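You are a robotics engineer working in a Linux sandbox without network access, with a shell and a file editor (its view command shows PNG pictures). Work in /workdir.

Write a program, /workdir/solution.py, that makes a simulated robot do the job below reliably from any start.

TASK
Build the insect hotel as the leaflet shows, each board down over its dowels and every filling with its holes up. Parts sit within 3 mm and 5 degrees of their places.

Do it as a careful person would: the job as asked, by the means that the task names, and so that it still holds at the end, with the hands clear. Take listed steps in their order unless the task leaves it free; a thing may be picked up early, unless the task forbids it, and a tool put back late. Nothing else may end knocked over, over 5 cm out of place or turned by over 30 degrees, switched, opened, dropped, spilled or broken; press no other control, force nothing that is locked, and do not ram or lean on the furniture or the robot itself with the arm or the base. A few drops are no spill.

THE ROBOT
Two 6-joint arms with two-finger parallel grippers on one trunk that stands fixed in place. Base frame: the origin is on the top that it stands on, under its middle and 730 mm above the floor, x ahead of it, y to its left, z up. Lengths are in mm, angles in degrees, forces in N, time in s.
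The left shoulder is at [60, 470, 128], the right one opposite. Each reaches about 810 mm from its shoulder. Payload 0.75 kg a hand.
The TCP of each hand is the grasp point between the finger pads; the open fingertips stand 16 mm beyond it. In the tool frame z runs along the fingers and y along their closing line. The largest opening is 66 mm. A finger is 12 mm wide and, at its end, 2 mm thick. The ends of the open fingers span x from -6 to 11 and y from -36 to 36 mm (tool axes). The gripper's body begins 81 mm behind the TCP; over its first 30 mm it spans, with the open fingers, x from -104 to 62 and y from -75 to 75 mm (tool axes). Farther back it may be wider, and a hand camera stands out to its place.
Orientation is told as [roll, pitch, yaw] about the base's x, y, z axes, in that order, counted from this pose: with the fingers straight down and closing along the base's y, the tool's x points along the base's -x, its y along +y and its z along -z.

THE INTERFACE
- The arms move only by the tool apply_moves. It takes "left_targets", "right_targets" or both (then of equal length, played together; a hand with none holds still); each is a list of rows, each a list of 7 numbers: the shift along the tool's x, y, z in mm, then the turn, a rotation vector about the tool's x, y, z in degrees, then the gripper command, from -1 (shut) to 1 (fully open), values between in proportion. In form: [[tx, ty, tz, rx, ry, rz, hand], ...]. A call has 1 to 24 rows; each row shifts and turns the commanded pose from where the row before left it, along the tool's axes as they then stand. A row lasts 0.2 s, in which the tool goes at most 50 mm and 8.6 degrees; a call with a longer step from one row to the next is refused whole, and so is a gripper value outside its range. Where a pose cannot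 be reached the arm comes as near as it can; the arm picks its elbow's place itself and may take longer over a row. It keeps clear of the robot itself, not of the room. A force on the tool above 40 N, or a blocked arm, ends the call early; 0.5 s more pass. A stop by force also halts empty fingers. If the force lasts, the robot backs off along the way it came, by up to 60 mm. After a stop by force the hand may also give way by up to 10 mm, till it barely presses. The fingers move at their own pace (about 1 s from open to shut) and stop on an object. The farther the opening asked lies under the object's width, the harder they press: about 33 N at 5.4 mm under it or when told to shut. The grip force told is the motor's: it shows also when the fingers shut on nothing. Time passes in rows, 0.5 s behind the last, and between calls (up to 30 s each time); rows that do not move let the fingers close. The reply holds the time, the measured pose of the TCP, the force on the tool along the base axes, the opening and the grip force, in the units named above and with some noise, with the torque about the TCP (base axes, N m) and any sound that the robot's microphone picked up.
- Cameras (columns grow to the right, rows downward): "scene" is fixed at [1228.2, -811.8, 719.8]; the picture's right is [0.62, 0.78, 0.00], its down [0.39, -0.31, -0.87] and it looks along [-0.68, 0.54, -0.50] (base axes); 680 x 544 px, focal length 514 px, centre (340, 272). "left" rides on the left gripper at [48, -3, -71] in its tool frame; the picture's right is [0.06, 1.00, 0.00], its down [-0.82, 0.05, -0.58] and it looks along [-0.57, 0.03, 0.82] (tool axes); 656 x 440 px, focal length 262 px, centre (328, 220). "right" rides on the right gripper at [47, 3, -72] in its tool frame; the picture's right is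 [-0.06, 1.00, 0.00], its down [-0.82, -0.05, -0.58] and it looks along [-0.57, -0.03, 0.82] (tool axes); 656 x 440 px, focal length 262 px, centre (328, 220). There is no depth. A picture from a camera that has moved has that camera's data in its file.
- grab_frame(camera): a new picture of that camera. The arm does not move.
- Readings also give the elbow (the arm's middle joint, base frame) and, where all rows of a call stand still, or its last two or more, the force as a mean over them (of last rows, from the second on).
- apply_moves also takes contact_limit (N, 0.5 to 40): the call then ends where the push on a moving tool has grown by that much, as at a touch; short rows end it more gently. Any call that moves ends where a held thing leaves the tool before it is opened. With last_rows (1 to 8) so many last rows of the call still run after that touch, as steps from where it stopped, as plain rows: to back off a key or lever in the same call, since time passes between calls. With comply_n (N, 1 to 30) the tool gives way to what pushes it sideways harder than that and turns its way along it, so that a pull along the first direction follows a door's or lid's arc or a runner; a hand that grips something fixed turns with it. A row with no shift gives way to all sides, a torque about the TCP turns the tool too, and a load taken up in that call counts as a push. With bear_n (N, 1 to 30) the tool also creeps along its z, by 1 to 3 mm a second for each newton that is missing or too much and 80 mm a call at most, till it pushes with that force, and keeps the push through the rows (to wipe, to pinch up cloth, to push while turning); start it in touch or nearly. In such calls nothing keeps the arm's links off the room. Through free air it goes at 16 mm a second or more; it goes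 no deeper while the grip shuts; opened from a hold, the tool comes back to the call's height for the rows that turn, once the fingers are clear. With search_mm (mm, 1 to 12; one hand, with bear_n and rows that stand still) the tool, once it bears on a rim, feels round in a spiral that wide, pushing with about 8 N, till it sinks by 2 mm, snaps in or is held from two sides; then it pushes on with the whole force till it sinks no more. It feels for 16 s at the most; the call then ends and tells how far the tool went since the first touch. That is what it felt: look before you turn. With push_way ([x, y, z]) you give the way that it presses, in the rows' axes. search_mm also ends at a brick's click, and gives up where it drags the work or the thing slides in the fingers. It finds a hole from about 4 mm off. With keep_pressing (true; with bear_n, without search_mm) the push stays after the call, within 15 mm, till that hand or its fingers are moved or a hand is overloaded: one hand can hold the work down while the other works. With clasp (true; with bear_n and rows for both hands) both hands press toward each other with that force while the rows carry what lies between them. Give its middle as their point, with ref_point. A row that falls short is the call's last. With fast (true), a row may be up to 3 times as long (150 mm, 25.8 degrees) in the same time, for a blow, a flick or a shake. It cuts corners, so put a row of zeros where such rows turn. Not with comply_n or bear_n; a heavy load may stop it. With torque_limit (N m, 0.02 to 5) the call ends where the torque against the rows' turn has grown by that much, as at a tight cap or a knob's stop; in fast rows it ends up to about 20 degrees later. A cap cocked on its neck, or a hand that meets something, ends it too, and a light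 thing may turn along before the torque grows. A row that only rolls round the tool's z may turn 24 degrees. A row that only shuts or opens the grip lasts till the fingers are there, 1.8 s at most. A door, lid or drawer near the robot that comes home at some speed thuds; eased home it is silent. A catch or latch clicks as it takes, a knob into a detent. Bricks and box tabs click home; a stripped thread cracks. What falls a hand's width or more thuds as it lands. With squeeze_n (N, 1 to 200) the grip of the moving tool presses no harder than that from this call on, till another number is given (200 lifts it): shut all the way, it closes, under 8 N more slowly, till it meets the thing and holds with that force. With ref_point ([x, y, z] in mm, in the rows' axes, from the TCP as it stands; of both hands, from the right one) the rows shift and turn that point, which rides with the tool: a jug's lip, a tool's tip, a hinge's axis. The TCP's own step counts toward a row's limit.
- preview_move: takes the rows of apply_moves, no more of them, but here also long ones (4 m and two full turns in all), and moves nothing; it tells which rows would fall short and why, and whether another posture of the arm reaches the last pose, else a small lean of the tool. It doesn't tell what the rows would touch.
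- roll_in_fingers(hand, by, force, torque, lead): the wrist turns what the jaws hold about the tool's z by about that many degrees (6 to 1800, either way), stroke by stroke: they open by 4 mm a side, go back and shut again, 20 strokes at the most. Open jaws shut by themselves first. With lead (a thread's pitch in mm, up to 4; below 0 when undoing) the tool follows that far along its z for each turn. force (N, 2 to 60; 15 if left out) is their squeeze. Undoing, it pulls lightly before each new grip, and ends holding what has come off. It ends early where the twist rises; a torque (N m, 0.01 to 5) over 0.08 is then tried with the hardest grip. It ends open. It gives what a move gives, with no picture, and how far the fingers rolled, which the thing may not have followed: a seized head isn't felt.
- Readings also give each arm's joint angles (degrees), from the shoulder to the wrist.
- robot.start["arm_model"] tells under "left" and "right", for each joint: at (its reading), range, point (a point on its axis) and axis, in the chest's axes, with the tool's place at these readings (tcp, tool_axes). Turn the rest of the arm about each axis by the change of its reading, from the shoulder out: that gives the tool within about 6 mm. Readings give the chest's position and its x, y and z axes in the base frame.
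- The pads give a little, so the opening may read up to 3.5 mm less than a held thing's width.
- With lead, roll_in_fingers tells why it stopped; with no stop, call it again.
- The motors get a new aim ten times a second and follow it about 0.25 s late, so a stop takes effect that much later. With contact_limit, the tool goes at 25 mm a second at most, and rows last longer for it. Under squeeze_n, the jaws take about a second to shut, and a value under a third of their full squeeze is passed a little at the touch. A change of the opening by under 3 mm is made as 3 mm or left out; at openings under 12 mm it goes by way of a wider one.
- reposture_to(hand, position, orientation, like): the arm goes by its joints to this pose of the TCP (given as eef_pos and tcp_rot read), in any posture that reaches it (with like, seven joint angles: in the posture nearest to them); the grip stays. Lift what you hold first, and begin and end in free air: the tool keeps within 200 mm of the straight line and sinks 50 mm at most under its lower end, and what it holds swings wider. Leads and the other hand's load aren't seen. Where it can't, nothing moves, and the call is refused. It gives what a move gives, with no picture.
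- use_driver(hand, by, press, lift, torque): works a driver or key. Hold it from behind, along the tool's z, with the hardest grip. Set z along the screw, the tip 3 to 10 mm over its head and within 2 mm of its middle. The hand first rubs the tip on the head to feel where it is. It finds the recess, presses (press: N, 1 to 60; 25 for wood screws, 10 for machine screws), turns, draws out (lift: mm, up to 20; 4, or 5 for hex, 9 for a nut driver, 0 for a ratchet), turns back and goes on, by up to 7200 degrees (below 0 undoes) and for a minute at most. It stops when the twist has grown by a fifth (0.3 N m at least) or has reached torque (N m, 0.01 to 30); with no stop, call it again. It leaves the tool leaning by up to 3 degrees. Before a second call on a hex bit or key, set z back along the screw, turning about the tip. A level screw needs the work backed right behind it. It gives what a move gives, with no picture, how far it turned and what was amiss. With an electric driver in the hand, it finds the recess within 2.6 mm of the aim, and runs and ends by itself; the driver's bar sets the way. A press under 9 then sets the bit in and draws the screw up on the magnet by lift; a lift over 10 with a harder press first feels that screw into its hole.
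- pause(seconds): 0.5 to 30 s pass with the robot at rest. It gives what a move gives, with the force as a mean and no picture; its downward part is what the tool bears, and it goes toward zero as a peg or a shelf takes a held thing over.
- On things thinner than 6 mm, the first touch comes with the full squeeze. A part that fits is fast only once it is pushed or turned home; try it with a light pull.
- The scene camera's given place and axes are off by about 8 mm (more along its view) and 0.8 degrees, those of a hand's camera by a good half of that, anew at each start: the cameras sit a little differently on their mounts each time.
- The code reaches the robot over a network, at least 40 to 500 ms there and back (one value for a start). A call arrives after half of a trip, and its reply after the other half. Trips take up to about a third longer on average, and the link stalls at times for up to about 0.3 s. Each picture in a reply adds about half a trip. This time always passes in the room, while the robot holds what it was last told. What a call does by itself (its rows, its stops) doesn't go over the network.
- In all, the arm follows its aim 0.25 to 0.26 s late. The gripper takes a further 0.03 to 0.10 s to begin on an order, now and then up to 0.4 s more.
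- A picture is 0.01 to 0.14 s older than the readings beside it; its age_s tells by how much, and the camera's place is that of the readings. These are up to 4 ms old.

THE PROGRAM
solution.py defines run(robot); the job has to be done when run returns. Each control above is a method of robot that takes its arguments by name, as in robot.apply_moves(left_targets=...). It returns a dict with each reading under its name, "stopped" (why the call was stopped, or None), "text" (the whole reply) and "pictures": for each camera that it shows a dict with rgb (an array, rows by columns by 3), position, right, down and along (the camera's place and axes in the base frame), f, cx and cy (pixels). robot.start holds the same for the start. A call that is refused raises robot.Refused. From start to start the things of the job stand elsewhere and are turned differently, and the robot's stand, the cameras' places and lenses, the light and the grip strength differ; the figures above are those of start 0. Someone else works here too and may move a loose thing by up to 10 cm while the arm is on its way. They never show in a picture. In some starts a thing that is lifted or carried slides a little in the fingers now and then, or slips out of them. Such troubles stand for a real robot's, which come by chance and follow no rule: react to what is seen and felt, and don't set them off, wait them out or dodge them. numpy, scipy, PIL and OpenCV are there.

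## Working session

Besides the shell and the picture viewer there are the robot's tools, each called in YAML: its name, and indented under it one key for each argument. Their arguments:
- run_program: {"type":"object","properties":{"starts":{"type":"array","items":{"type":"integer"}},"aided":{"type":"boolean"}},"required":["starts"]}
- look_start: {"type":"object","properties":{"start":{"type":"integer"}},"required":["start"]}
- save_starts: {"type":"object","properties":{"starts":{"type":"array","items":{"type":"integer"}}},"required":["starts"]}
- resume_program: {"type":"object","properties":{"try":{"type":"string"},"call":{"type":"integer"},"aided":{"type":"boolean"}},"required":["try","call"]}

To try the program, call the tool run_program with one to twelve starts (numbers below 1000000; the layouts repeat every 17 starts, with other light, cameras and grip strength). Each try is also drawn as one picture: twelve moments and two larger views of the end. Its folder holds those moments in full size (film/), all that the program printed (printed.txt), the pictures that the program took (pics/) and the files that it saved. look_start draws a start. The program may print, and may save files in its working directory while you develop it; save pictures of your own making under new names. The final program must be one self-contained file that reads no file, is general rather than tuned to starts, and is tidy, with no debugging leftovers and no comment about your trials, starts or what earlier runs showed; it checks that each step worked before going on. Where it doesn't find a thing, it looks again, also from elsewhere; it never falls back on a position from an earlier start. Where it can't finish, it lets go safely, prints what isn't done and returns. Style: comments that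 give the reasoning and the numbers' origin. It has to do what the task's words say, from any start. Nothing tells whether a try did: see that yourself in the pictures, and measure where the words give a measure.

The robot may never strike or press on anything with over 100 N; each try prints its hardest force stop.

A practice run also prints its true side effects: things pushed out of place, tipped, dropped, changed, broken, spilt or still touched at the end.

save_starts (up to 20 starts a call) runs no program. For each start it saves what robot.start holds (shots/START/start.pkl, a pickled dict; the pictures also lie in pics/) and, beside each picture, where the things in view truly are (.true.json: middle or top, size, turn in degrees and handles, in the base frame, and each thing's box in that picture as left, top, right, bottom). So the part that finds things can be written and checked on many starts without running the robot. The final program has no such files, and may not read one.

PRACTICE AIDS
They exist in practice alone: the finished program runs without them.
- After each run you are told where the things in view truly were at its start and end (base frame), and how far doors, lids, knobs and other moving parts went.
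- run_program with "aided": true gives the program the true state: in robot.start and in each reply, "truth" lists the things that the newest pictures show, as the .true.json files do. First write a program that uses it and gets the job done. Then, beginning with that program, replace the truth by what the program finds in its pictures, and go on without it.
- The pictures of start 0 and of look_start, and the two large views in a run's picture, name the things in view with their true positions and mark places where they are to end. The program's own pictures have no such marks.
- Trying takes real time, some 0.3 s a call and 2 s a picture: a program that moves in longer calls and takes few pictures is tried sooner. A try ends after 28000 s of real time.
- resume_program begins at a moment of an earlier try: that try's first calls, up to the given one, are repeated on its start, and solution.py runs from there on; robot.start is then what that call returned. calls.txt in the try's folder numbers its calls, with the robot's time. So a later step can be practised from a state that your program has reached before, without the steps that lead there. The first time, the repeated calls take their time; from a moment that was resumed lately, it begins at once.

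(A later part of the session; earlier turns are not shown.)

```bash
cd /workdir; cat src/10_geom.py src/20_arm.py src/50_move.py
```

```text
import functools
import itertools
import math
from collections import Counter, namedtuple

import cv2
import numpy as np
from scipy.optimize import least_squares
from scipy.sparse import csr_matrix
from scipy.sparse.csgraph import dijkstra
from scipy.spatial import ConvexHull, KDTree
from scipy.spatial.transform import Rotation

# ---------------------------------------------------------------------------------------------
# Poses are 4 x 4 matrices; lengths are in mm and angles in degrees.
# ---------------------------------------------------------------------------------------------

X, Y, Z = np.eye(3)
inv = np.linalg.inv
norm = np.linalg.norm


class Trouble(Exception):
    """A step did not work."""


# The latter two arise where a fit or a plan has nothing to go by.
SETBACKS = (Trouble, ValueError, IndexError)


def rot(axes, angles):
    """Turns about these axes, each taken as the turns before have left it."""
    R = np.eye(3)
    for axis, angle in zip(axes.upper(), np.atleast_1d(angles)):
        c, s = math.cos(math.radians(angle)), math.sin(math.radians(angle))
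        R = R @ {'X': ((1, 0, 0), (0, c, -s), (0, s, c)), 'Y': ((c, 0, s), (0, 1, 0), (-s, 0, c)),
                 'Z': ((c, -s, 0), (s, c, 0), (0, 0, 1))}[axis]
    return R


def turn(vector):
    return Rotation.from_rotvec(np.asarray(vector, float), degrees=True).as_matrix()


def turn_of(R):
    return Rotation.from_matrix(R[:3, :3]).as_rotvec(degrees=True)


def pose(p=(0, 0, 0), R=np.eye(3)):
    T = np.eye(4)
    T[:3, :3], T[:3, 3] = R, p
    return T


def flat(x, y, yaw, z=0.0):
    return pose((x, y, z), rot('z', yaw))


def place(T, points):
    return np.asarray(points, float) @ T[:3, :3].T + T[:3, 3]


def shifted(T, step):
    return pose(step) @ T


def twisted(T, twist, about=None):
    """T shifted by twist[:3] and turned by twist[3:] about a point, all in base axes."""
    about = T[:3, 3] if about is None else about
    R = turn(twist[3:])
    return pose(about + twist[:3] + R @ (T[:3, 3] - about), R @ T[:3, :3])


def twist_to(A, B):
    return np.r_[B[:3, 3] - A[:3, 3], turn_of(B[:3, :3] @ A[:3, :3].T)]


def bearing(v):
    return np.degrees(np.arctan2(v[1], v[0]))


def wrap(angle, period=360.0):
    return (angle + period / 2) % period - period / 2


def unit(v):
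    v = np.asarray(v, float)
    return v / np.maximum(norm(v, axis=-1, keepdims=True), 1e-9)


def nudged(T, twist):
    """T moved by a twist in its own axes."""
    return T @ pose(twist[:3], turn(twist[3:]))


def offset(A, B):
    """The twist in A's axes that takes A to B."""
    move = inv(A) @ B
    return np.r_[move[:3, 3], turn_of(move)]


# ---------------------------------------------------------------------------------------------
# The arms' geometry
# ---------------------------------------------------------------------------------------------

SHOULDER = {'left': np.array([60.0, 470, 128]), 'right': np.array([60.0, -470, 128])}
# Link lengths, as in robot.start["arm_model"]; the upper arm is cranked by 60 mm.
UPPER, FORE, HAND = np.hypot(300, 60), 300.0, 199.8
CRANK = np.degrees(np.arctan2(60, 300))
# Joint ranges, less a margin; elbow and wrist also keep away from being stretched straight.
LOWEST = np.array([-150, -85, 27, -150, 14, -165])
HIGHEST = np.array([150, 66, 160, 150, 120, 165])
DOWN = np.diag([-1.0, 1, -1])
MOUNT = {'left': pose((47.4, -2.7, -71.1), rot('ZXZ', (-93.45, 35.06, 180))),
         'right': pose((47.7, 2.8, -72.2), rot('ZXZ', (-86.55, 35.06, 180)))}
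WIDE = 66.0
TIP = np.array([3.4, 0, 16.7])      # the middle between the fingertips, in the tool's frame


def limb(side, q):
    """Elbow, wrist and tool pose at these joint angles."""
    R = rot('ZY', (q[0], q[1] + CRANK))
    elbow = SHOULDER[side] + UPPER * R[:, 2]
    R = rot('ZY', (q[0], q[1] + q[2]))
    wrist = elbow + FORE * R[:, 2]
    R = R @ rot('ZYZ', q[3:])
    return elbow, wrist, pose(wrist + HAND * R[:, 2], R)


def outreach(q):
    """How far the wrist is from the waist's axis; near that axis the waist would have to spin round."""
    return UPPER * np.sin(np.radians(q[..., 1] + CRANK)) + FORE * np.sin(np.radians(q[..., 1] + q[..., 2]))


def joints(side, T):
    """Joint angles for one or many tool poses, elbow up; a pose out of reach gives the stretched arm."""
    x, y, z = np.moveaxis(T[..., :3, 3] - HAND * T[..., :3, 2] - SHOULDER[side], -1, 0)
    d = np.clip(np.sqrt(x * x + y * y + z * z), 50, UPPER + FORE - 0.1)
    waist, drop = np.arctan2(y, x), np.arctan2(np.hypot(x, y), z)
    upper = drop - np.arccos((UPPER**2 + d * d - FORE**2) / (2 * UPPER * d))
    fore = drop + np.arccos((FORE**2 + d * d - UPPER**2) / (2 * FORE * d))
    # The rows of the tool's rotation, taken into the forearm's frame.
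    a, b, c = np.moveaxis(T[..., :3, :3], (-2, -1), (0, 1))
    a, b = np.cos(waist) * a + np.sin(waist) * b, np.cos(waist) * b - np.sin(waist) * a
    a, c = np.cos(fore) * a - np.sin(fore) * c, np.sin(fore) * a + np.cos(fore) * c
    q = [waist, upper, fore - upper, np.arctan2(b[2], a[2]), np.arctan2(np.hypot(a[2], b[2]), c[2]), np.arctan2(c[1], -c[0])]
    return np.degrees(np.stack(q, -1)) + CRANK * np.array([0, -1, 1, 0, 0, 0])


def tool(tip, heading, tilt=0.0, roll=0.0):
    """The tool pose with its fingertips at tip, closing across the heading and leaning to it by tilt."""
    R = rot('ZXY', (heading, roll, 180 - tilt))
    return pose(tip - R @ TIP, R)


def camera_pose(picture):
    axes = np.array([picture['right'], picture['down'], picture['along']], float).T
    return pose(picture['position'], Rotation.from_matrix(axes).as_matrix())


# ---------------------------------------------------------------------------------------------
# Moving an arm
# ---------------------------------------------------------------------------------------------

# Friction lets each joint trail its command by about this many degrees, whichever way it turns.
PLAY = np.array([0.22, 1.25, 0.55, 0.35, 0.45, 0.3])
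# How stiff the joints are, in N mm a degree.
STIFFNESS = np.array([750, 3200, 3000, 200, 600, 200])
# The gripper's body as the task describes it, and the post in the middle of the robot.
OUTLINE = rectangle(166, 150) - [21, 0]
BODY = np.array([(*p, z) for a, b in zip(OUTLINE, np.roll(OUTLINE, 1, 0)) for p, _ in strokes(a, b, 9) for z in (-81, -111)]
                + grid(np.linspace(-104, 62, 9), np.linspace(-75, 75, 9), -81))
CORNERS = np.array(grid((-104, 62), (-75, 75), -81) + grid((-1.4, 8.3), (0,), 16.7))
POST = Thing(Shape([prism(circle(52, 8), 0, 110, 'finger'), prism(circle(25, 8), 0, 900, 'finger', step=300)]), np.eye(4))


def finger_cloud():
    """Points all over a finger: its blade tapers from the carriage to the tip."""
    tip, root = np.array(FINGER_HULLS[0])[[0, 1, 3, 2]], np.array(FINGER_HULLS[0])[[4, 5, 7, 6]]
    rings = [tip + k * (root - tip) for k in (0, 0.08, 0.17, 0.28, 0.4, 0.55, 0.7, 0.85, 1)]
    carriage = [(x, y, z) for x in (-24, 0, 23) for y in (5, 20, 34) for z in (-50, -68)] + [(23, 28, -40)]
    return np.concatenate(rings + [(r + np.roll(r, 1, 0)) / 2 for r in rings] + [carriage])


FINGER = finger_cloud()


def hand_points(gap):
    return np.concatenate([BODY, *both_fingers(FINGER, gap)])


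class Arm:
    """One arm, moved in true coordinates: its readings are corrected by what its camera saw."""

    def __init__(self, robot, side):
        self.robot, self.side = robot, side
        self.offsets = np.zeros(6)          # true joint angles minus read ones
        self.mount = MOUNT[side].copy()     # true place of the camera on the tool
        self.fingers = None                 # the fit of the fingers that this place rests on
        self.balance = np.zeros(3)          # this camera's colour cast
        self.way = np.zeros(6)              # the way in which each joint turned last
        self.gap = WIDE                     # commanded opening
        self.held = None                    # the thing in the fingers, posed in the tool's frame
        self.read(robot.start)
        self.aim = self.q.copy()            # commanded joint angles
        self.told_mount = inv(self.T) @ camera_pose(robot.start['pictures'][side])

    def read(self, reply):
        # The pose is told ten times as finely as the joint angles, so they are derived from it.
        R = rot('ZYX', reply[self.side + '_tcp_rot'][::-1]) @ DOWN
        self.q = joints(self.side, pose(reply[self.side + '_eef_pos'], R))
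        self.opening = reply[self.side + '_opening']
        self.force = np.array(reply[self.side + '_ft_force'])

    # --- What the arm can do ---

    def pose_at(self, q):
        return limb(self.side, q + self.offsets)[2]

    def joints_for(self, T):
        return joints(self.side, T) - self.offsets

    @property
    def T(self):
        return self.pose_at(self.q)

    def heading(self, point):
        return bearing(np.asarray(point)[:2] - SHOULDER[self.side][:2])

    def strain(self, T, slack=0):
        """How awkward one or many tool poses are; infinite beyond a joint's range or under the bench top."""
        q = self.joints_for(T)
        low = (T[..., 2, :3] @ CORNERS.T).min(-1) + T[..., 2, 3]
        fine = ((LOWEST - slack < q) & (q < HIGHEST + slack)).all(-1) & (low > 1 - 2 * slack) & (outreach(q) > 110 - 4 * slack)
        stretched = np.maximum(LOWEST + 14 - q, 0)[..., [2, 4]].sum(-1)
        return np.where(fine, stretched + 0.04 * abs(q[..., [3, 5]]).sum(-1), np.inf)

    def reaches(self, T, slack=0):
        return np.isfinite(self.strain(T, slack))

    def clearances(self, q, things, gap=None, load=False):
        """How far hand, links and, if asked, the held thing are from the bench and from each of the things."""
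        elbow, wrist, T = limb(self.side, q + self.offsets)
        points = hand_points(self.gap or self.opening if gap is None else gap)
        if load and self.held:
            points = np.r_[points, place(self.held.T, self.held.shape.edges[::3, 0])]
        points = place(T, points)
        # The links as balls. The upper arm runs straight up to its crank, 60 mm behind the elbow.
        crank = SHOULDER[self.side] + 300 * rot('ZY', (q + self.offsets)[:2])[:, 2]
        balls = np.concatenate([np.linspace(SHOULDER[self.side], crank, 12)[3:], np.linspace(elbow, wrist, 8),
                                np.linspace(wrist, T[:3, 3], 5)[1:2]])
        radii = np.array([28] * 7 + [45, 50, 58, 45] + [35] * 5 + [42, 42])
        depths = [max(depth_in([thing], points).max(), (depth_in([thing], balls, 90) + radii).max()) for thing in things]
        return np.r_[points[:, 2].min(), np.negative(depths)]

    def clearance(self, q, things, gap=None, load=False):
        return self.clearances(q, things, gap, load).min()

    # --- Moves ---

    def send(self, aims, **options):
        """Commands these joint angles one after the other."""
        rows, here = [], limb(self.side, self.aim)[2]
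        for aim in aims:
            size = twist_to(here, limb(self.side, aim)[2])
            # A row may go 50 mm and 8.6 degrees.
            parts = int(max(norm(size[:3]) / 44, norm(size[3:]) / 7.5, abs(aim - self.aim).max() / 9)) + 1
            for q in np.linspace(self.aim, aim, parts + 1)[1:]:
                there = limb(self.side, q)[2]
                rows.append([*map(float, offset(here, there)), float(2 * self.gap / WIDE - 1)])
                here = there
            self.aim = np.array(aim)
        for first in range(0, len(rows), 24):
            try:
                reply = self.robot.apply_moves(**{self.side + '_targets': rows[first:first + 24]}, **options)
                self.read(reply)
                stopped = reply['stopped'] or ('out of reach' if 'out of reach' in reply['text'] else None)
            except self.robot.Refused as refusal:
                stopped = f'refused: {refusal}'
            if stopped:
                self.way, self.aim = np.zeros(6), self.q.copy()
                raise Trouble(f'the {self.side} arm stopped: {stopped}')

    def follow(self, path, rest=1, tie=1.0, push=None):
        """Leads the joints along a path, commanding each ahead by its play and by what a push needs.

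        Rows are relative, so in free air this share of the miss at the end is taken to be the command's.
        """
        aims, last = [], self.q
        for q in path:
            self.way = np.where(abs(q - last) > 0.02, np.sign(q - last), self.way)
            if not aims and tie and abs(last + PLAY * self.way - self.aim).max() > 0.1:
                aims.append(last + PLAY * self.way)
            aims.append(q + PLAY * self.way + (0 if push is None else self.bend(q, push)))
            last = q
        self.send(aims + aims[-1:] * rest)
        self.aim = self.aim + tie * (self.q + PLAY * self.way - self.aim)

    def levers(self, q):
        """How far each joint moves the fingertips, in mm a degree."""
        return np.array([place(self.pose_at(q + 0.1 * e), TIP) - place(self.pose_at(q), TIP) for e in np.eye(6)]) / 0.1

    def bend(self, q, force):
        """How far the joints give way when the tool pushes with this force."""
        return np.degrees(self.levers(q)) @ force / STIFFNESS

    def veer(self, shift):
        """A joint step for a small shift sideways. It spares shoulder and elbow, whose play would lift the hand."""
        return np.linalg.pinv(self.levers(self.q)[:, :2].T * [1, 0, 0, 1, 1, 0]) @ shift[:2]

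    def line(self, A, B, step):
        twist = twist_to(A, B)
        n = int(max(norm(twist[:3]) / step, norm(twist[3:]) / (step / 5))) + 1
        return [self.joints_for(twisted(A, twist * (i + 1) / n)) for i in range(n)]

    def swing(self, a, b):
        twist = twist_to(self.pose_at(a), self.pose_at(b))
        n = int(max(norm(twist[:3]) / 36, norm(twist[3:]) / 6.3, abs(b - a).max() / 8)) + 1
        return list(np.linspace(a, b, n + 1)[1:])

    def slide(self, T, step=12.0, **options):
        """Goes straight to a pose."""
        if not self.reaches(T, 8):
            raise Trouble(f'the {self.side} arm does not reach')
        self.follow(self.line(self.T, T, step), **options)

    def ascent(self, T, height, way=Z):
        """Joint angles for lifting the tool; where the reach ends, the whole arm turns up about its shoulder."""
        path = [self.joints_for(T)]
        for step in np.outer(np.linspace(0, height, int(height / 15) + 2)[1:], way):
            if self.reaches(shifted(T, step), 4):
                path.append(self.joints_for(shifted(T, step)))
            else:
                short = T[2, 3] + step[2] - self.pose_at(path[-1])[2, 3]
                path.append(path[-1] - np.eye(6)[1] * np.degrees(short / norm((T[:3, 3] - SHOULDER[self.side])[:2])))
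        return path[1:]

    def above(self, T, height, way=Z):
        return self.pose_at(self.ascent(T, height, way)[-1])

    def rise(self, height, way=Z):
        self.follow(self.ascent(self.T, height, way))

    def raised(self, q, angle):
        """The whole arm turned up about its shoulder, but with the wrist kept away from the waist's axis."""
        up = q - angle * np.eye(6)[1]
        out = max(min(outreach(q), 150) - outreach(up), 0) * rot('Z', q[0] + self.offsets[0]) @ X
        return np.clip(np.r_[self.joints_for(shifted(self.pose_at(up), out))[:3], q[3:]], LOWEST - 8, HIGHEST + 8)

    def travel(self, T, things, rest=2):
        """Swings to a pose, with the arm raised on the way by as much as it takes to stay clear; else by a detour."""
        a, b, random = self.q, self.joints_for(T), np.random.default_rng(0)
        margins = np.minimum(*(self.clearances(q, things, load=True) for q in (a, b))) - 1
        ways = [[]] + [[self.raised(a, lift), self.raised(b, lift)] for lift in (4, 8, 14, 22, 32, 45, 60)]
        detours = a + random.random((60, 6)) * (b - a) + random.normal((0, -10, -10, 0, 0, 0), 15, (60, 6))
        least, best = [np.inf] * 3, None
        for stops in ways + [[q] for q in np.clip(detours, LOWEST, HIGHEST) if outreach(q) > 130]:
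            if least[1 if len(stops) == 1 else 2] == 0:
                break
            path = [q for u, v in itertools.pairwise([a, *stops, b]) for q in self.swing(u, v)]
            rooms = np.min([self.clearances(q, things, load=True) for q in path], 0)
            # What the path lacks of a bare, a fair and an ample berth; no thing needs more than it has at the ends.
            lacks = [max((np.minimum(margins, berth) - rooms).max(), 0) for berth in (3, 10, 25)]
            if lacks < least:
                least, best = lacks, path
        if least[0] > 3:
            raise Trouble(f'no clear way for the {self.side} arm')
        self.follow(best, rest)

    def settle(self, T, within, tries):
        """Comes to rest exactly at a pose, with every joint's play taken up for going on downward.

        As on a machine tool, each try backs off and comes in alike, so the last miss can be taken off.
        A small miss is as much chance as bias, and only half of it is.
        """
        goal = self.joints_for(T)
        going = self.joints_for(shifted(T, -10 * Z)) - goal
        way = np.where(abs(going) > 0.05, np.sign(going), np.where(self.way == 0, 1, self.way))
        back = way * (0.15 + 0.35 * PLAY)
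        for attempt in range(tries):
            if self.miss(T) < within and (self.way == way).all():
                break
            self.follow([goal - back, goal - back, goal - back / 2, goal], rest=2, tie=0.5 if attempt else 0.8)

    def miss(self, T):
        """How far the held thing's foot, or else the fingertips, are from where T puts them; height counts less."""
        points = place(self.held.T, self.held.shape.foot) if self.held else TIP[None]
        return norm((place(self.T, points) - place(T, points)) * [1, 1, 0.25], axis=1).max()

    def sink(self, depth, firmness=0):
        """Goes straight down from a settled pose for as long as the tool follows; tells whether it got there."""
        start, lead, force = self.T, self.aim - self.q, self.force[2]
        for down in np.linspace(0, depth, math.ceil(depth / 4) + 1)[1:]:
            aim = self.joints_for(shifted(start, -down * Z)) + lead
            self.send([(self.aim + aim) / 2, aim, aim])
            # In free air the height scatters by 1 mm and the force by 1.5 N; a board swings in the fingers at 8 N.
            if max(self.T[2, 3] - (start[2, 3] - down), self.force[2] - force) > 4.5 + firmness:
                return False
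        return True

    def relax(self):
        """Takes the strain out of the arm, so that it does not spring when it lets go."""
        self.send([self.q])
        self.way = np.zeros(6)

    def grip(self, gap, **options):
        self.gap = gap
        self.send([self.aim], **options)

    # --- Pictures ---

    def snap(self):
        """A picture, and the joint readings that go with it."""
        picture = self.robot.grab_frame(camera=self.side)['pictures'][self.side]
        self.q = joints(self.side, camera_pose(picture) @ inv(self.told_mount))
        return picture, self.q, self.opening

    def view(self, picture, q, opening):
        T = self.pose_at(q)
        view = View(picture, T @ self.mount, self.balance)
        for hull in FINGER_HULLS:
            for points in both_fingers(hull, opening):
                view.hide(place(T, points))
        return view

    def look(self):
        return self.view(*self.snap())

    def vantage(self, target, distance, things, swing=0, tilt=0, spin=0):
        """The pose nearest to the wish from which the target shows just above the fingertips."""
        wishes = itertools.product((0, 8, 16, 24, 32, 40), (1, 0.6, 0.2), (1, 1.25, 1.6, 2))
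        for more, part, times in sorted(wishes, key=lambda w: w[0] + 30 * (1 - w[1]) + 60 * (w[2] - 1)):
            R = rot('ZYZ', (self.heading(target) + part * swing, 180 - tilt - more, spin))
            T = pose(target - R @ place(self.mount, times * distance * unit((0, -0.25, 1))), R)
            if self.reaches(T, -4) and self.clearance(self.joints_for(T), things, load=True) > 25:
                return T
        return None
```

```bash
cd /workdir; cat src/45_sift.py src/55_plan.py; sed -n 1,175p src/35_parts.py
```

```text
# ---------------------------------------------------------------------------------------------
# Finding a part that has fallen and may lean any way: many poses are tried at random against
# what the known things leave unexplained in the pictures, and the best ones are bred on.
# ---------------------------------------------------------------------------------------------

class Clues:
    """Maps of a view: how far the nearest unexplained edge of each direction is, and what the known things hide."""

    WAYS = 12

    def __init__(self, view, known):
        self.view = view
        h, w = view.hidden.shape
        depth, colour = view.cast(known, np.mgrid[:h:4, :w:4][::-1].reshape(2, -1).T + 1.5)
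        cells = np.arange(h)[:, None] // 4 * math.ceil(w / 4) + np.arange(w) // 4
        self.depth, self.expected = np.float32(depth[cells]), np.float32(colour[cells])
        self.depth[view.hidden > 0] = 0
        self.depth[[0, -1]] = self.depth[:, [0, -1]] = 0
        light = 100 * np.log(cv2.GaussianBlur(view.rgb, (0, 0), 1) + 10)
        dx, dy = (cv2.Sobel(light, cv2.CV_32F, *d) for d in ((1, 0), (0, 1)))
        # The thresholds are steps of about 4 and 7 % in any colour.
        rows, columns = np.nonzero(cv2.Canny(np.int16(10 * dx), np.int16(10 * dy), 100, 170, L2gradient=True))
        slope = (dx + 1j * dy)[rows, columns]
        ways = np.angle((slope**2).sum(1)) / (2 * np.pi) * self.WAYS
        marks = [view.marks(thing, [other for other in known if other is not thing], True) for thing in known]
        uv, across = (np.concatenate([mark[k] for mark in marks]) for k in (1, 2))
        self.far = np.empty((self.WAYS, h, w), np.float32)
        for k, far in enumerate(self.far):
            blank = np.ones((h, w), np.uint8)
            blank[tuple(np.compress(abs(wrap(ways - k, self.WAYS)) < 1, [rows, columns], 1))] = 0
            far[:] = cv2.distanceTransform(blank, cv2.DIST_L2, 3)
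            old = np.zeros((h, w), np.uint8)
            for point, normal in zip(*(a[abs(wrap(bearing(across.T) - 15 * k, 180)) < 15] for a in (uv, across))):
                cv2.line(old, *(np.int32(point + side * normal[::-1] * [1, -1]) for side in (-4, 4)), 1, 5)
            # An edge that a known thing explains counts as neither for nor against.
            far[old > 0] = -1

    def paint(self, solid):
        """Sets the map of how much better the colours of this solid explain each pixel than those expected."""
        own = np.min([unlike(self.view.tints, paint) for paint in np.unique(solid.tints, axis=0)], 0)
        odd = np.clip(unlike(self.view.tints, self.expected) - 1.2, 0, 1)
        self.colour = odd * np.clip(2.5 - own, 0, 1) - np.clip(own - 2, 0, 1)

    def judge(self, R, t, edges, inner, slack):
        """The sum of the evidence for many poses of a solid, given as points of its edges and its inside."""
        back = inv(self.view.T).astype(np.float32)
        R, t = back[:3, :3] @ R, place(back, t).astype(np.float32)
        x, y, z = np.moveaxis(R @ np.r_[edges[:, 0], inner].T + t[..., None], 1, 0)
        z, (h, w), n = np.maximum(z, 1), self.depth.shape, len(edges)
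        x, y = x / z, y / z
        at = (np.clip(self.view.f * y + self.view.c[1] + 0.5, 0, h - 1).astype(np.int32) * w
              + np.clip(self.view.f * x + self.view.c[0] + 0.5, 0, w - 1).astype(np.int32))
        free = self.depth.take(at) > z - 3
        eye = -(t[:, None] @ R)[:, 0]
        first, second = (eye @ edges[:, k].T > (edges[:, 0] * edges[:, k]).sum(1) for k in (2, 3))
        shown = free[:, :n] & ((first ^ second) | first & ((edges[:, 2] * edges[:, 3]).sum(1) < 0.6))
        dx, dy, dz = np.moveaxis(R @ edges[:, 1].T, 1, 0)
        way = np.arctan2(x[:, :n] * dz - dx, dy - y[:, :n] * dz) * (self.WAYS / np.pi) + 2 * self.WAYS + 0.5
        far = self.far.take(way.astype(np.int32) % self.WAYS * (h * w) + at[:, :n])
        rim = np.where(far < 0, 0.2, np.maximum(1 - 1.5 * far / slack, -0.5))
        return (rim * shown).sum(1) / n + 0.4 * (self.colour.take(at[:, n:]) * free[:, n:]).mean(1)


def sift(clues, kind, known, centre, span):
    """A few poses near the centre that the clues speak for, best first."""
    solid, random = SHAPES[kind].solids[0], np.random.default_rng(0)
    edges = np.float32(solid.edges - np.outer([1, 0, 0, 0], solid.centre))
    corners = solid.points - solid.centre
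    for clue in clues:
        clue.paint(solid)

    def scores(R, t, marks, slack):
        some = edges[random.permutation(len(edges))[:marks] if kind in ROUND else np.linspace(0, len(edges) - 1, marks, dtype=int)]
        inner, R = np.float32(0.75 * some[::marks // 8, 0]), np.float32(R)
        total = np.concatenate([sum(clue.judge(R[k:k + 5000], t[k:k + 5000], some, inner, slack) for clue in clues)
                                for k in range(0, len(R), 5000)])
        # It rests on something no higher than the hotel.
        low = (R[:, 2] @ corners.T).min(1) + t[:, 2]
        return total - 0.1 * np.maximum(np.maximum(-6 - low, low - 85), 0)

    t = np.array(grid(*(np.arange(-span, span, 8) + c for c in centre[:2]), 0))
    t = np.concatenate([t + z * Z for z in range(6, 120, 8)])
    # Its middle has to show its colour, or to be hidden.
    point = np.zeros((1, 4, 3), np.float32)
    hull = sum(clue.judge(np.float32([np.eye(3)] * len(t)), t, point, point[0, :1], 1) for clue in clues)
    weights = np.exp(np.clip(4 * hull, -9, 3)) * (depth_in(known, t) < 0)
    t = t[random.choice(len(t), 150000, p=weights / weights.sum())]
    R = Rotation.random(len(t), random).as_matrix()
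    worth = scores(R, t, 32, 14)
    for keep, slack in zip(np.geomspace(6000, 100, 12).astype(int), np.geomspace(14, 3, 12)):
        best = np.argsort(-worth)[:keep]
        R, t = np.repeat(R[best], 8, 0), np.repeat(t[best], 8, 0)
        # Of each pose's eight offspring the first stays as it is.
        steps = 0.45 * slack * random.normal(size=(len(t), 6)) * (random.random(len(t)) * (np.arange(len(t)) % 8 > 0))[:, None]
        R, t = R @ turn(steps[:, 3:] * 2 * [1.6, 1, 1]), t + steps[:, :3]
        worth = scores(R, t, 48, slack).reshape(-1, 8)
        best = 8 * np.arange(len(worth)) + worth.argmax(1)
        R, t, worth = R[best], t[best], worth.max(1)
    found = []
    for k in np.argsort(-worth):
        T = pose(t[k] - R[k] @ solid.centre, R[k])
        if all(KDTree(place(other, solid.points)).query(place(T, solid.points))[0].max() > 8 for other in found):
            found.append(T)
    return found[:5]


def rummage(views, kind, known, centre):
    """A part of this kind near the centre, in any pose, or None. What only looks a little like it is set aside."""
    decoys = []
    for _ in range(2):
        clues = [Clues(view, known + decoys) for view in views]
        options = [Reading(kind, T, views, known) for T in sift(clues, kind, known + decoys, centre, 160)]
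        for reading in sorted(options, key=lambda reading: -reading.worth):
            if reading.good and reading.share > 0.7 and all(overlap(reading.thing, o) < 4 for o in known):
                return righted(reading, views, known).thing
        decoys.append(options[0].thing)
    return None


# ---------------------------------------------------------------------------------------------
# Planning. The arms reach the whole bench only with the hand leaning outward, so a part may have to
# be put down and taken anew on its way, and the hotel is drawn towards the arm that works on it.
# ---------------------------------------------------------------------------------------------

def let_go_height(kind):
    """The fingers have no room in a cell, so a filling is let go when it is at least this far in."""
    return 0 if kind in BOARDS else 28 if kind == 'log' else 22


class Grips:
    """The ways to pinch a kind of part: tool poses T in its frame, with widths, depths and costs.

    Those that can put it into the hotel have a family; within one they differ only by the part's symmetry.
    """

    def __init__(self, kind):
        size, rows, families = SIZES[kind], [], {}
        frames = [rot('Z', yaw) for yaw in range(0, 360, 15 if kind in ROUND else 90)]
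        for R in frames + ([] if kind in ROUND else [rot('X', 90), rot('X', -90)]):
            length, width, height = size if kind in ROUND else abs(size @ R).round(1)
            if width > WIDE - 1.5:
                continue
            middle = pose(size[2] / 2 * Z, R)
            for tilt, x in itertools.product(range(-180, 180, 10), (0, 20 - length / 2, length / 2 - 20)[:1 + 2 * (length > 100)]):
                way = rot('Y', -tilt) @ -Z
                inside = 0.5 / max(abs(way[0]) / (length + 2 * x * np.sign(way[0])), abs(way[2]) / height)
                # On a board that lies flat, the fingertips go nearly down to the ground.
                for depth in {min(depth, inside + 3 * abs(way).max()**4) for depth in (14, 27)}:
                    tip = x * X - way * (inside - depth)
                    if kind in ROUND:
                        tip[0] = 3 * way[0]     # past the axis, or the fingers would squeeze it out
                    rows.append((middle @ tool(tip, 0, tilt), width, depth, 10 + 0.4 * norm(tip), -1))
            if R[2, 2] > 0.5 and (kind not in BOARDS or width == THICK):
                for tilt, x, depth, cost in self.pinches(kind, length):
                    tip = np.array([x + (kind in ROUND) * tilt / 15, 0, height / 2 - depth])
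                    family = families.setdefault((width, tilt, cost), len(families))
                    rows.append((middle @ tool(tip, 0, tilt), width, depth, 0.3 * abs(tilt - 20) + cost, family))
        self.T, self.width, self.depth, self.cost, self.family = map(np.array, zip(*rows))

    @staticmethod
    def pinches(kind, length):
        """How to pinch a part's top: with what tilt, how far from its middle, how deep, and at what cost."""
        for tilt in range(0, 46, 5):
            if kind in BOARDS:
                # So near to its end that the camera sees that end down to its foot.
                near = min(min(34, 40 - tilt / 3) - length / 2, 0)
                yield from [(tilt, near, 15, 0), (tilt, near - 10, 15, 8), (tilt, near - 4, 9, 12)]
            else:
                yield from [(tilt, 0, 10, 0)] + [(tilt, -12, 10, 14)] * bool(kind not in ROUND and length > 30)


GRIPS = {kind: Grips(kind) for kind in SIZES}
# At the end of its reach the hand may come at a part a little askew: the closing fingers square it.
SKEWS = np.array([0, 5, -5, 10, -10, 15, -15, 21, -21])
SKEWED = np.array([twisted(np.eye(4), np.r_[0, 0, 0, skew, 0, 0], TIP) for skew in SKEWS])


def open_for(width):
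    """The boards stand close together; the leaflet's thin card is known least well."""
    return min(WIDE, width + (11 if width == THICK else 16 if width > THICK else 40))


def way_out(T):
    """The direction, as near to straight up as may be, in which fingers at this pose slide off what is between them."""
    way = Z - 2 * abs(T[2, 1]) * T[:3, 2]
    return unit(way - (way @ T[:3, 1]) * T[:3, 1])


def put_strain(arm, kind, T, slack=0):
    """The strain of lowering a part into the hotel, for the tool poses at which it would sit."""
    return np.maximum(*(arm.strain(shifted(T, lift * Z), slack) for lift in (let_go_height(kind), 70)))


def rest_costs(arm, rest, hold):
    """The cost of putting a part down, for poses of the part and of the tool. The more upright it is, the better."""
    return 2 * arm.strain(shifted(hold, 5 * Z), -3) + 30 * (1 - rest[..., 2, 2])


@functools.cache
def fitting_grips(n):
    """The grips with which the hand has room among the earlier parts when it puts in the nth."""
    (kind, goal), grips = GOALS[n], GRIPS[GOALS[n][0]]
    earlier = [Thing(hotel_shape([Thing(SHAPES[kind], T) for kind, T in GOALS[:n]]), np.eye(4))]
    hands = shifted(goal, let_go_height(kind) * Z) @ grips.T
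    return [g for g in np.flatnonzero(grips.family >= 0)
            if depth_in(earlier, place(hands[g], hand_points(grips.width[g] + 10))).max() < -2]


def put_costs(arm, n, hotel, things):
    """The cost of putting in the nth part by each grip, with the hotel at this pose among these things."""
    (kind, goal), fit = GOALS[n], fitting_grips(n)
    hands, costs = hotel @ goal @ GRIPS[kind].T, np.full(len(GRIPS[kind].T), np.inf)
    costs[fit] = put_strain(arm, kind, hands[fit])
    tall = [thing for thing in things if thing.kind not in SIZES and thing.kind != 'mat']
    for g in np.flatnonzero(np.isfinite(costs)):
        room = arm.clearance(arm.joints_for(shifted(hands[g], let_go_height(kind) * Z)), tall, WIDE)
        costs[g] += np.inf if room < 8 else max(20 - room, 0)
    return costs


# An arm takes a part by a grip, with a skew, and puts it at T: in the hotel if this is its last move.
Move = namedtuple('Move', 'arm part cost grip skew T last')


class Planner:
    """Finds a part's way to its goal, by way of some resting poses if need be."""

    def __init__(self, arm, part, goal, at_goal, rests, things, jitter):
        self.arm, self.part, self.goal, self.rests, self.things = arm, part, goal, rests, things
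        self.grips = grips = GRIPS[part.kind]
        self.costs = grips.cost + jitter(len(grips.cost))
        self.twins = np.where(grips.family[:, None] == grips.family, at_goal, np.inf).argmin(1)
        at_rest = np.full((len(rests), len(grips.T)), np.inf)
        for costs, rest in zip(at_rest, rests):
            level = (abs(grips.T[:, :3, 1] @ rest[2, :3]) < 0.1) & (grips.T[:, :3, 2] @ rest[2, :3] < 0.1)
            costs[level] = rest_costs(arm, rest, rest @ grips.T[level]) + self.costs[level]
        at_rest += jitter(len(at_rest))[:, None]
        # Working back from the goal: the cost of going on from each resting pose and grip, with so many moves to come.
        self.onward = [np.where(grips.family[self.twins] == grips.family, at_goal[self.twins], np.inf)[None]]
        for _ in range(3):
            self.onward.append(at_rest + (at_rest + self.onward[-1].min(0, initial=np.inf)).min(1)[:, None])
        self.known = {}

    def room(self, T, g):
        return self.arm.clearance(self.arm.joints_for(T), self.things, open_for(self.grips.width[g]))

    def leads_on(self, rest, g, moves):
        if not np.isfinite(self.onward[moves][rest, g]) or self.room(self.rests[rest] @ self.grips.T[g], g) < 2:
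            return False
        if (rest, moves) not in self.known:
            self.known[rest, moves] = self.cheapest(self.rests[rest], moves - 1)
        return self.known[rest, moves] is not None

    def cheapest(self, T, moves):
        """The best move from this pose after which so many more are needed, or None."""
        grips, best, part = self.grips, None, Thing(self.part.shape, T)
        picks = (T @ grips.T)[:, None] @ SKEWED
        # Fingers that close at a slant have to lever the part off the bench.
        totals = (self.arm.strain(picks) + 1.5 * abs(SKEWS) + 40 * abs(picks[..., 2, 1]) + 1000 * moves
                  + (self.costs + self.onward[moves].min(0, initial=np.inf))[:, None])
        # Askew, one finger reaches less deep than the other.
        totals[np.outer(grips.width / 2, np.tan(np.radians(abs(SKEWS)))) > grips.depth[:, None] - 5] = np.inf
        # A few points of the hand weed out most grips that have no room.
        g, k = np.nonzero(np.isfinite(totals))
        few = np.reshape([both_fingers(FINGER[::13], open_for(width)) for width in grips.width[g]], (len(g), 2 * len(FINGER[::13]), 3))
        few = few @ np.swapaxes(picks[g, k, :3, :3], 1, 2) + picks[g, k, None, :3, 3]
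        totals[g, k] += np.where(depth_in(self.things + [part], few.reshape(-1, 3), 1).reshape(few.shape[:2]).max(1) > 0, np.inf, 0)
        for g, k in zip(*np.unravel_index(np.argsort(totals, None)[:500], totals.shape)):
            limit = best.cost if best else np.inf
            if totals[g, k] >= limit:
                break
            fingers = place(picks[g, k], np.concatenate(both_fingers(FINGER, open_for(grips.width[g]))))
            if depth_in([part], fingers).max() > -min(2, (WIDE - grips.width[g]) / 3):
                continue
            room = self.room(picks[g, k], g)
            for out in (12, 28, 50) if room > 1.2 else ():
                room = min(room, self.room(self.arm.above(picks[g, k], out, way_out(T @ grips.T[g])), g))
            cost = totals[g, k] + 5 * max(6 - room, 0)
            if room > 1.2 and cost < limit:
                if moves == 0:
                    best = Move(self.arm, self.part, cost, g, k, self.goal @ grips.T[self.twins[g]] @ inv(grips.T[g]), True)
                for rest in np.argsort(self.onward[moves][:, g])[:12] if moves else ():
                    if self.leads_on(rest, g, moves):
                        best = Move(self.arm, self.part, cost, g, k, self.rests[rest], False)
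                        break
        return best

    def first_move(self):
        return next(filter(None, (self.cheapest(self.part.T, moves) for moves in range(4))), None)


class Floor:
    """The bench from above: how far each point is from the things and from the bench's edge."""

    def __init__(self, centre, bench, things, overhang):
        self.plan = Plan(centre, 640, 5)
        taken = np.zeros(self.plan.xy.shape[:2], np.uint8)
        for thing in things:
            for solid in thing.shape.solids:
                self.paint(taken, place(thing.T, solid.points))
        for shoulder in SHOULDER.values():
            self.paint(taken, circle(110, 16, shoulder[:2]))
        top = self.paint(np.zeros_like(taken), bench)
        self.room = np.minimum(self.distance(1 - taken), self.distance(top) - self.distance(1 - top) + overhang)

    def paint(self, image, points):
        return cv2.fillConvexPoly(image, cv2.convexHull(self.plan.cells(points).round().astype(np.int32)), 1)

    def distance(self, mask):
        return self.plan.cell * cv2.distanceTransform(mask, cv2.DIST_L2, 5) - self.plan.cell / 2

    def routes(self, T, outline, turning):
        """The poses to which an outline at T can be dragged, the cost of getting there, and each one's forerunner.

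        The floor's centre is the point that it turns about. The grid has steps of 10 mm, which cost 10,
        and of 7.5 degrees, whose cost is given.
        """
        centre, steps, yaws = self.plan.corner + 640, np.arange(-36, 37), np.arange(48) * 7.5
        rim = np.array([p for a, b in zip(outline, np.roll(outline, 1, 0)) for p, _ in strokes(a, b, 10)] + list(outline))
        turned = np.array([twisted(T, np.r_[0, 0, 0, 0, 0, yaw], np.r_[centre, 0]) for yaw in yaws])
        room = np.full((48, 73, 73), np.inf)
        for layer, P in zip(room, turned):
            for column, row in self.plan.cells(place(P, np.c_[rim, 0 * rim[:, 0]])).round().astype(int):
                np.minimum(layer, self.room[row - 72:row + 73:2, column - 72:column + 73:2], out=layer)
        free = np.pad(room[:, 1:-1, 1:-1] >= min(5, room[0, 36, 36]), ((0, 0), (1, 1), (1, 1)))
        number, nodes = np.cumsum(free).reshape(free.shape) - 1, np.argwhere(free)
        toll, links = 1 + (np.maximum(25 - room[free], 0) / 6)**2, []
        for step in itertools.product((-1, 0, 1), repeat=3):
            other = tuple(((nodes + step) % free.shape).T)
            here = np.flatnonzero(free[other])
            links.append((norm(np.multiply(step, (turning, 10, 10))) * toll[number[other][here]], here, number[other][here]))
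        lengths, sources, ends = map(np.concatenate, zip(*links))
        cost, before = dijkstra(csr_matrix((lengths, (sources, ends)), (len(nodes),) * 2),
                                indices=number[0, 36, 36], return_predecessors=True)
        poses = turned[nodes[:, 0]]
        poses[:, :2, 3] += 10 * steps[nodes[:, :0:-1]]
        return poses, cost + 10 * toll, before


def hotel_handles(built):
    """Where the hotel can be held for dragging, as (tool pose, width, cost): by two dowels or by a wall."""
    handles = []
    for a, b in itertools.permutations(bare_dowels(built), 2):
        if norm(a - b) < 51:
            for tilt in range(0, 56, 5):
                tip = np.r_[(a + b) / 2 + tilt / 30 * unit(b - a)[::-1] * [1, -1], THICK + 2 + tilt / 12]
                handles.append((tool(tip, bearing(b - a) - 90, tilt), norm(a - b) + 6))
    for part in built[:len(WALLS)]:
        length, _, height = SIZES[part.kind]
        for x, heading, tilt in itertools.product((-0.28, 0, 0.28) if length > 100 else (0,), (0, 180), range(0, 46, 5)):
            handles.append((part.T @ tool(np.array([x * length, 0, height - 15]), heading, tilt), THICK))
    hotel = [Thing(hotel_shape(built), np.eye(4))]
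    return [(T, width, 0.1 * norm(T[:2, 3] - MIDDLE[:2]) - 10 * T[2, 2] + 500 * (width != THICK)) for T, width in handles
            if depth_in(hotel, place(T, hand_points(open_for(width)))).max() < -1.6]


def leaflet_handles():
    """The card is pinched by its faces, at its top edge."""
    return [(pose(R=rot('Y', -30)) @ tool(np.array([-1.5, y, 277]), heading, tilt), 3.0, 0.2 * abs(y) + 0.2 * abs(tilt))
            for y in range(-180, 181, 30) for heading in (90, -90) for tilt in range(-30, 46, 15)]


# ---------------------------------------------------------------------------------------------
# The kit. Sizes were measured on the parts; each shape has its origin in the middle of its foot.
# The hotel's frame lies under the middle cross board, on the bench, with y towards the gable.
# ---------------------------------------------------------------------------------------------

THICK = 12.0            # of all boards; the dowels stand as high again
MAT = 9.0               # the height of the two mats on which the parts stand
RACK, TRAY = rectangle(256, 286), rectangle(256, 256)
BOARDS = {'side': (131.4, 55, 'pine'), 'cross': (118, 55, 'pine'), 'divider': (52, 55, 'pine'),
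          'ceiling': (144, 55, 'red'), 'long roof': (130.2, 64, 'green'), 'short roof': (117.5, 64, 'green')}
# The leaflet's steps 2 to 6, in their order: the places of the boards.
WALLS = [*[('side', flat(x, -6, 90, THICK)) for x in (-66, 66)],
         *[('cross', flat(0, y, 0, THICK)) for y in (-66, 0)],
         *[('divider', flat(0, y, 90, THICK)) for y in (-33, 33)],
         ('ceiling', flat(0, 66, 0, THICK)),
         ('long roof', flat(-41.7, 111.9, 45, THICK)), ('short roof', flat(46.25, 107.35, -45, THICK))]
# Steps 7 to 10. The four cells are 54 mm square; the log has 2 mm to spare all round in the gable.
FILLINGS = [*[('block', flat(x, x, 0, THICK)) for x in (-33, 33)],
            *[('brick', flat(-33, 33 + y, 0, THICK)) for y in (13.5, -13.5)],
            *[('reeds', flat(33 + x, -33 + y, 0, THICK)) for x in (-13.5, 13.5) for y in (-13.5, 13.5)],
            ('log', flat(0, 102.5, 0, THICK))]
GOALS = WALLS + FILLINGS
BETWEEN = ('cross', 'divider', 'block', 'brick', 'reeds', 'log')       # these go in between walls
BASE = [[(-79.4, -77.8), (79.4, -77.8), (79.4, 69.5), (-79.4, 69.5)],
        [(-79.9, 52), (79.9, 52), (97.6, 69.5), (0, 167.4), (-97.6, 69.5)]]
BASE_OUTLINE = np.array([BASE[0][0], BASE[0][1], *BASE[1][1:], BASE[1][0]])
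MIDDLE = np.array([0, 32, 0])       # of the smallest circle round the back board


def dowels(kind, T):
    """A board's two dowels stand 13 mm from its ends."""
    return place(T, np.outer([-1, 1], X) * (BOARDS[kind][0] / 2 - 13))[:, :2]


def dowel(at):
    rings = ((3.1, THICK), (3.1, 21.7), (1.9, 2 * THICK))
    return Solid([(*p, z) for r, z in rings for p in circle(r, 12, at)], 'pine')


def grid(xs, ys, z):
    return [(x, y, z) for x in xs for y in ys]


SIZES = {kind: np.array([length, THICK, height]) for kind, (length, height, _) in BOARDS.items()}
SIZES.update(block=np.array([53.0, 53, 50]), brick=np.array([53.0, 26, 50]),
             reeds=np.array([26.0, 26, 50]), log=np.array([57.0, 57, 50]))
ROUND = ('reeds', 'log')
SHAPES = {kind: Shape([prism(rectangle(length, THICK), 0, height, paint, step=3)],
                      holes=np.c_[dowels(kind, np.eye(4)), [0, 0]])
          for kind, (length, height, paint) in BOARDS.items()}
SHAPES.update(
    block=Shape([prism(rectangle(53, 53), 0, 50, 'block', step=3)], holes=grid((-16.5, 0, 16.5), (-16.5, 0, 16.5), 50)),
    brick=Shape([prism(rectangle(53, 26), 0, 50, 'brick', step=3)], holes=grid((-18.2, -6.1, 6.1, 18.2), (-5.5, 5.5), 50)),
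    reeds=Shape([prism(circle(13, 20), 0, 50, 'sleeve', top='cane', step=3)]),
    # The log's bark is 2 mm thick, so its bright top is a little smaller than the log.
    log=Shape([Solid([(*p, z) for r, z in ((28.5, 0.7), (28.5, 47.5), (26.3, 50)) for p in circle(r, 32)],
                     'bark', 'grain', 3.5)], holes=[(0, 0, 50)]))


def drilled(kind, radii):
    """A filling with the rims of its holes, which show from near by."""
    shape = SHAPES[kind]
    holes = [50 * Z] if kind in ROUND else shape.holes
    return Shape(shape.solids, [(hole + radius * np.r_[way, 0], np.cross(Z, np.r_[way, 0]), Z, (0.05, 0.1, -0.4))
                                for hole, radius in zip(holes, radii) for way in circle(1, 8)], shape.holes)


def shaded(kind):
    """A board in the fingers: the hand's shade makes its top darker than its sides.

    Its short edges tell how it has swung, so they get as many marks as the long ones.
    """
    length, height, paint = BOARDS[kind]
    solid = prism(rectangle(length, THICK), 0, height, paint, step=5, least=10)
    solid.tints = solid.tints - np.outer(solid.planes[:, 2] > 0.5, 0.18 * Z)
    return Shape([solid])


DRILLED = dict(block=drilled('block', [3, 4, 3, 4, 4, 4, 3, 4, 3]), brick=drilled('brick', [2.7] * 8),
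               reeds=drilled('reeds', [3]), log=drilled('log', [3.7]))
IN_HAND = {kind: shaded(kind) for kind in BOARDS} | DRILLED
# In its cell the outline of a block or brick is not to be told from the rims of the walls, but its holes are.
BUILT_IN = SHAPES | DRILLED | {kind: Shape([], DRILLED[kind].drawn) for kind in ('block', 'brick')}


def moved(solid, T):
    copy = Solid.__new__(Solid)
    copy.points, copy.centre = place(T, solid.points), place(T, solid.centre)
    copy.radius, copy.tints = solid.radius, solid.tints
    normals = solid.planes[:, :3] @ T[:3, :3].T
    copy.planes = np.c_[normals, solid.planes[:, 3] - normals @ T[:3, 3]]
    copy.edges = solid.edges @ T[:3, :3].T + np.outer([1, 0, 0, 0], T[:3, 3])
    return copy


def bare_dowels(built):
    return [at for kind, T in WALLS[len(built):] for at in dowels(kind, T)]


def hotel_shape(built):
    """The back board with the parts that are built in, and the dowels that are still bare."""
    solids = [prism(outline, 0, THICK, 'back') for outline in BASE]
    solids += [moved(solid, part.T) for part in built for solid in part.shape.solids]
    return Shape(solids + [dowel(at) for at in bare_dowels(built)])


BARE = hotel_shape([])
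# The leaflet is a 420 x 300 mm card that leans back by 30 degrees on two gussets, over a flap on the bench.
LEAN = rot('Y', -30) @ Z
CARD = [y * Y + h * LEAN + t * (rot('Y', -30) @ X) for y in (-210, 210) for h in (0, 300) for t in (0, -3)]
FOOTPRINT = rectangle(190, 420) - [95, 0]
GUSSETS = [p + y * Y for p in (-3 * X, -180 * X, 234 * LEAN) for y in (-127, 127)]
LEAFLET = Shape([Solid(CARD, 'card', step=10), Solid(GUSSETS, 'card', step=50), prism(FOOTPRINT, 0, 2, 'card', step=50)])

# A finger, with y counted from its inner face: the three straight edges that its camera sees
# against the room, and two hulls that cover all of it.
FINGER_EDGES = [[(8.33, 2.19, 16.73), (16.85, 17.83, -22.92)], [(-1.43, 0, 16.68), (8.22, 0, 16.56)],
                [(-18.04, 4.25, -33.96), (-1.33, 0, 16.86)]]
FINGER_HULLS = [[(8.3, 0, 16.7), (8.3, 2.2, 16.7), (-1.4, 0, 16.8), (-1.4, 2.2, 16.8), (20, 4.4, -39),
                 (20, 23.5, -37), (-23.5, 5.5, -50), (-20, 24, -50)],
                [(20, 4.4, -39), (23, 28, -40), (21, 34, -52), (12, 95, -56), (-40, 95, -50), (-40, 5.5, -56)]]


def both_fingers(points, gap):
    return [(np.array(points) + gap / 2 * Y) * (1, side, 1) for side in (1, -1)]


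def finger_edges(gap):
    drawn = []
    for edge in FINGER_EDGES:
        for side, ends in zip((1, -1), both_fingers(edge, gap)):
            drawn += [(p, d, unit(MOUNT['left'][:3, 3] - p), side * np.array([0.05, 0.08, 0.3]))
                      for p, d in strokes(*ends, 2.0)]
    return Shape([], drawn)


class Stance:
    """A way in which a part rests: the patch of it that shows from above, and the poses that look so."""

    def __init__(self, kind, R):
        size, solid = SIZES[kind], SHAPES[kind].solids[0]
        length, width, height = abs(R @ size)
        self.kind, self.upright = kind, R[2, 2] > 0.5
        self.outline, self.height, self.period = rectangle(length, width), height, 180
        self.tint = solid.tints[(solid.planes[:, :3] @ R[2]).argmax()]
        if kind in ROUND and self.upright:
            self.outline, self.period = circle(length / 2, 12), 1
        elif kind in ROUND:
            self.height = height / 2
        rest = pose(height / 2 * Z - R @ (size[2] / 2 * Z), R)
        if self.upright:
            self.rests = [rest, pose(height * Z, rot('X', 180))]
        else:
            self.rests = [rest @ flat(0, 0, yaw) for yaw in range(0, 360, 360 if kind in ROUND else 90 if kind == 'block' else 180)]


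def flips(kind):
    """The poses, in a part's own frame, at which it looks nearly the same but for its holes."""
    size, turns = SIZES[kind], [rot('X', 180), *(rot(axis, angle) for axis in 'XY' for angle in (90, -90))]
    middle = pose(size[2] / 2 * Z)
    return [middle @ pose(R=R) @ inv(middle) for R in turns if abs(abs(R @ size) - size).max() < 4]


STANCES = [Stance(kind, R) for kind, size in SIZES.items()
           for R in [np.eye(3), rot('YZ', (90, 90)), rot('Y', 90)][:2 if size[0] == size[1] else 3]]
```

```bash
cd /workdir; for s in 37 49; do echo == $s; cat runs/034_start$s/printed.txt | head -30; done; grep -n "out of reach" runs/034_start37/log.txt | cut -c1-330 | head -20
```

```text
== 37
found 18 {} 2
Setback with 15 parts built in: the reeds does not show where it was [697]
Setback with 15 parts built in: the left arm stopped: out of reach [715]
Setback with 15 parts built in: the left arm stopped: out of reach [728]
Setback with 15 parts built in: the left arm stopped: out of reach [742]
Setback with 15 parts built in: the left arm stopped: out of reach [756]
Setback with 15 parts built in: the left arm stopped: out of reach [771]
Setback with 15 parts built in: the left arm stopped: out of reach [785]
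Setback with 15 parts built in: the left arm stopped: out of reach [795]
Setback with 15 parts built in: the left arm stopped: out of reach [809]
Setback with 15 parts built in: the left arm stopped: out of reach [821]
Setback with 15 parts built in: the left arm stopped: out of reach [829]
Setback with 15 parts built in: the left arm stopped: out of reach [841]
Setback with 15 parts built in: the left arm stopped: out of reach [854]
Setback with 15 parts built in: the left arm stopped: out of reach [867]
END 18 [] calls 1057 cpu 174
== 49
found 18 {} 2
Setback with 0 parts built in: the right arm stopped: stopped in row 6 (right hand): the held thing left the tool; the commanded pose is now the measured one [88]
Setback with 16 parts built in: the left arm stopped: out of reach [768]
Setback with 16 parts built in: the left arm stopped: out of reach [777]
END 18 [] calls 871 cpu 131
912:[715 1338s] TEXT None ["left hand out of reach, approached as far as the arm can: row 4 (row 4: the arm would meet the robot's body; short by 4.0 mm and 0.0 degrees)"]
913:[715 1338s] >> Setback with 15 parts built in: the left arm stopped: out of reach
923:[728 1378s] TEXT None ["left hand out of reach, approached as far as the arm can: row 4 (row 4: the arm would meet the robot's body; short by 5.0 mm and 0.0 degrees)"]
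924:[728 1378s] >> Setback with 15 parts built in: the left arm stopped: out of reach
935:[742 1422s] TEXT None ["left hand out of reach, approached as far as the arm can: row 4 (row 4: the arm would meet the robot's body; short by 5.0 mm and 0.0 degrees)"]
936:[742 1422s] >> Setback with 15 parts built in: the left arm stopped: out of reach
947:[756 1464s] TEXT None ["left hand out of reach, approached as far as the arm can: row 4 (row 4: the arm would meet the robot's body; short by 4.0 mm and 0.0 degrees)"]
948:[756 1464s] >> Setback with 15 parts built in: the left arm stopped: out of reach
960:[771 1509s] TEXT None ["left hand out of reach, approached as far as the arm can: row 4 (row 4: the arm would meet the robot's body; short by 5.0 mm and 0.0 degrees)"]
961:[771 1509s] >> Setback with 15 parts built in: the left arm stopped: out of reach
972:[785 1551s] TEXT None ["left hand out of reach, approached as far as the arm can: row 4 (row 4: the arm would meet the robot's body; short by 7.0 mm and 0.0 degrees)"]
973:[785 1551s] >> Setback with 15 parts built in: the left arm stopped: out of reach
980:[795 1587s] TEXT None ["left hand out of reach, approached as far as the arm can: row 4 (row 4: the arm would meet the robot's body; short by 10.0 mm and 1.0 degrees)"]
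981:[795 1587s] >> Setback with 15 parts built in: the left arm stopped: out of reach
992:[809 1629s] TEXT None ["left hand out of reach, approached as far as the arm can: row 4 (row 4: the arm would meet the robot's body; short by 5.0 mm and 0.0 degrees)"]
993:[809 1629s] >> Setback with 15 parts built in: the left arm stopped: out of reach
1003:[821 1664s] TEXT None ["left hand out of reach, approached as far as the arm can: row 4 (row 4: the arm would meet the robot's body; short by 4.0 mm and 0.0 degrees)"]
1004:[821 1664s] >> Setback with 15 parts built in: the left arm stopped: out of reach
1011:[829 1688s] TEXT None ["left hand out of reach, approached as far as the arm can: row 4 (row 4: the arm would meet the robot's body; short by 9.0 mm and 1.0 degrees)"]
1012:[829 1688s] >> Setback with 15 parts built in: the left arm stopped: out of reach
```

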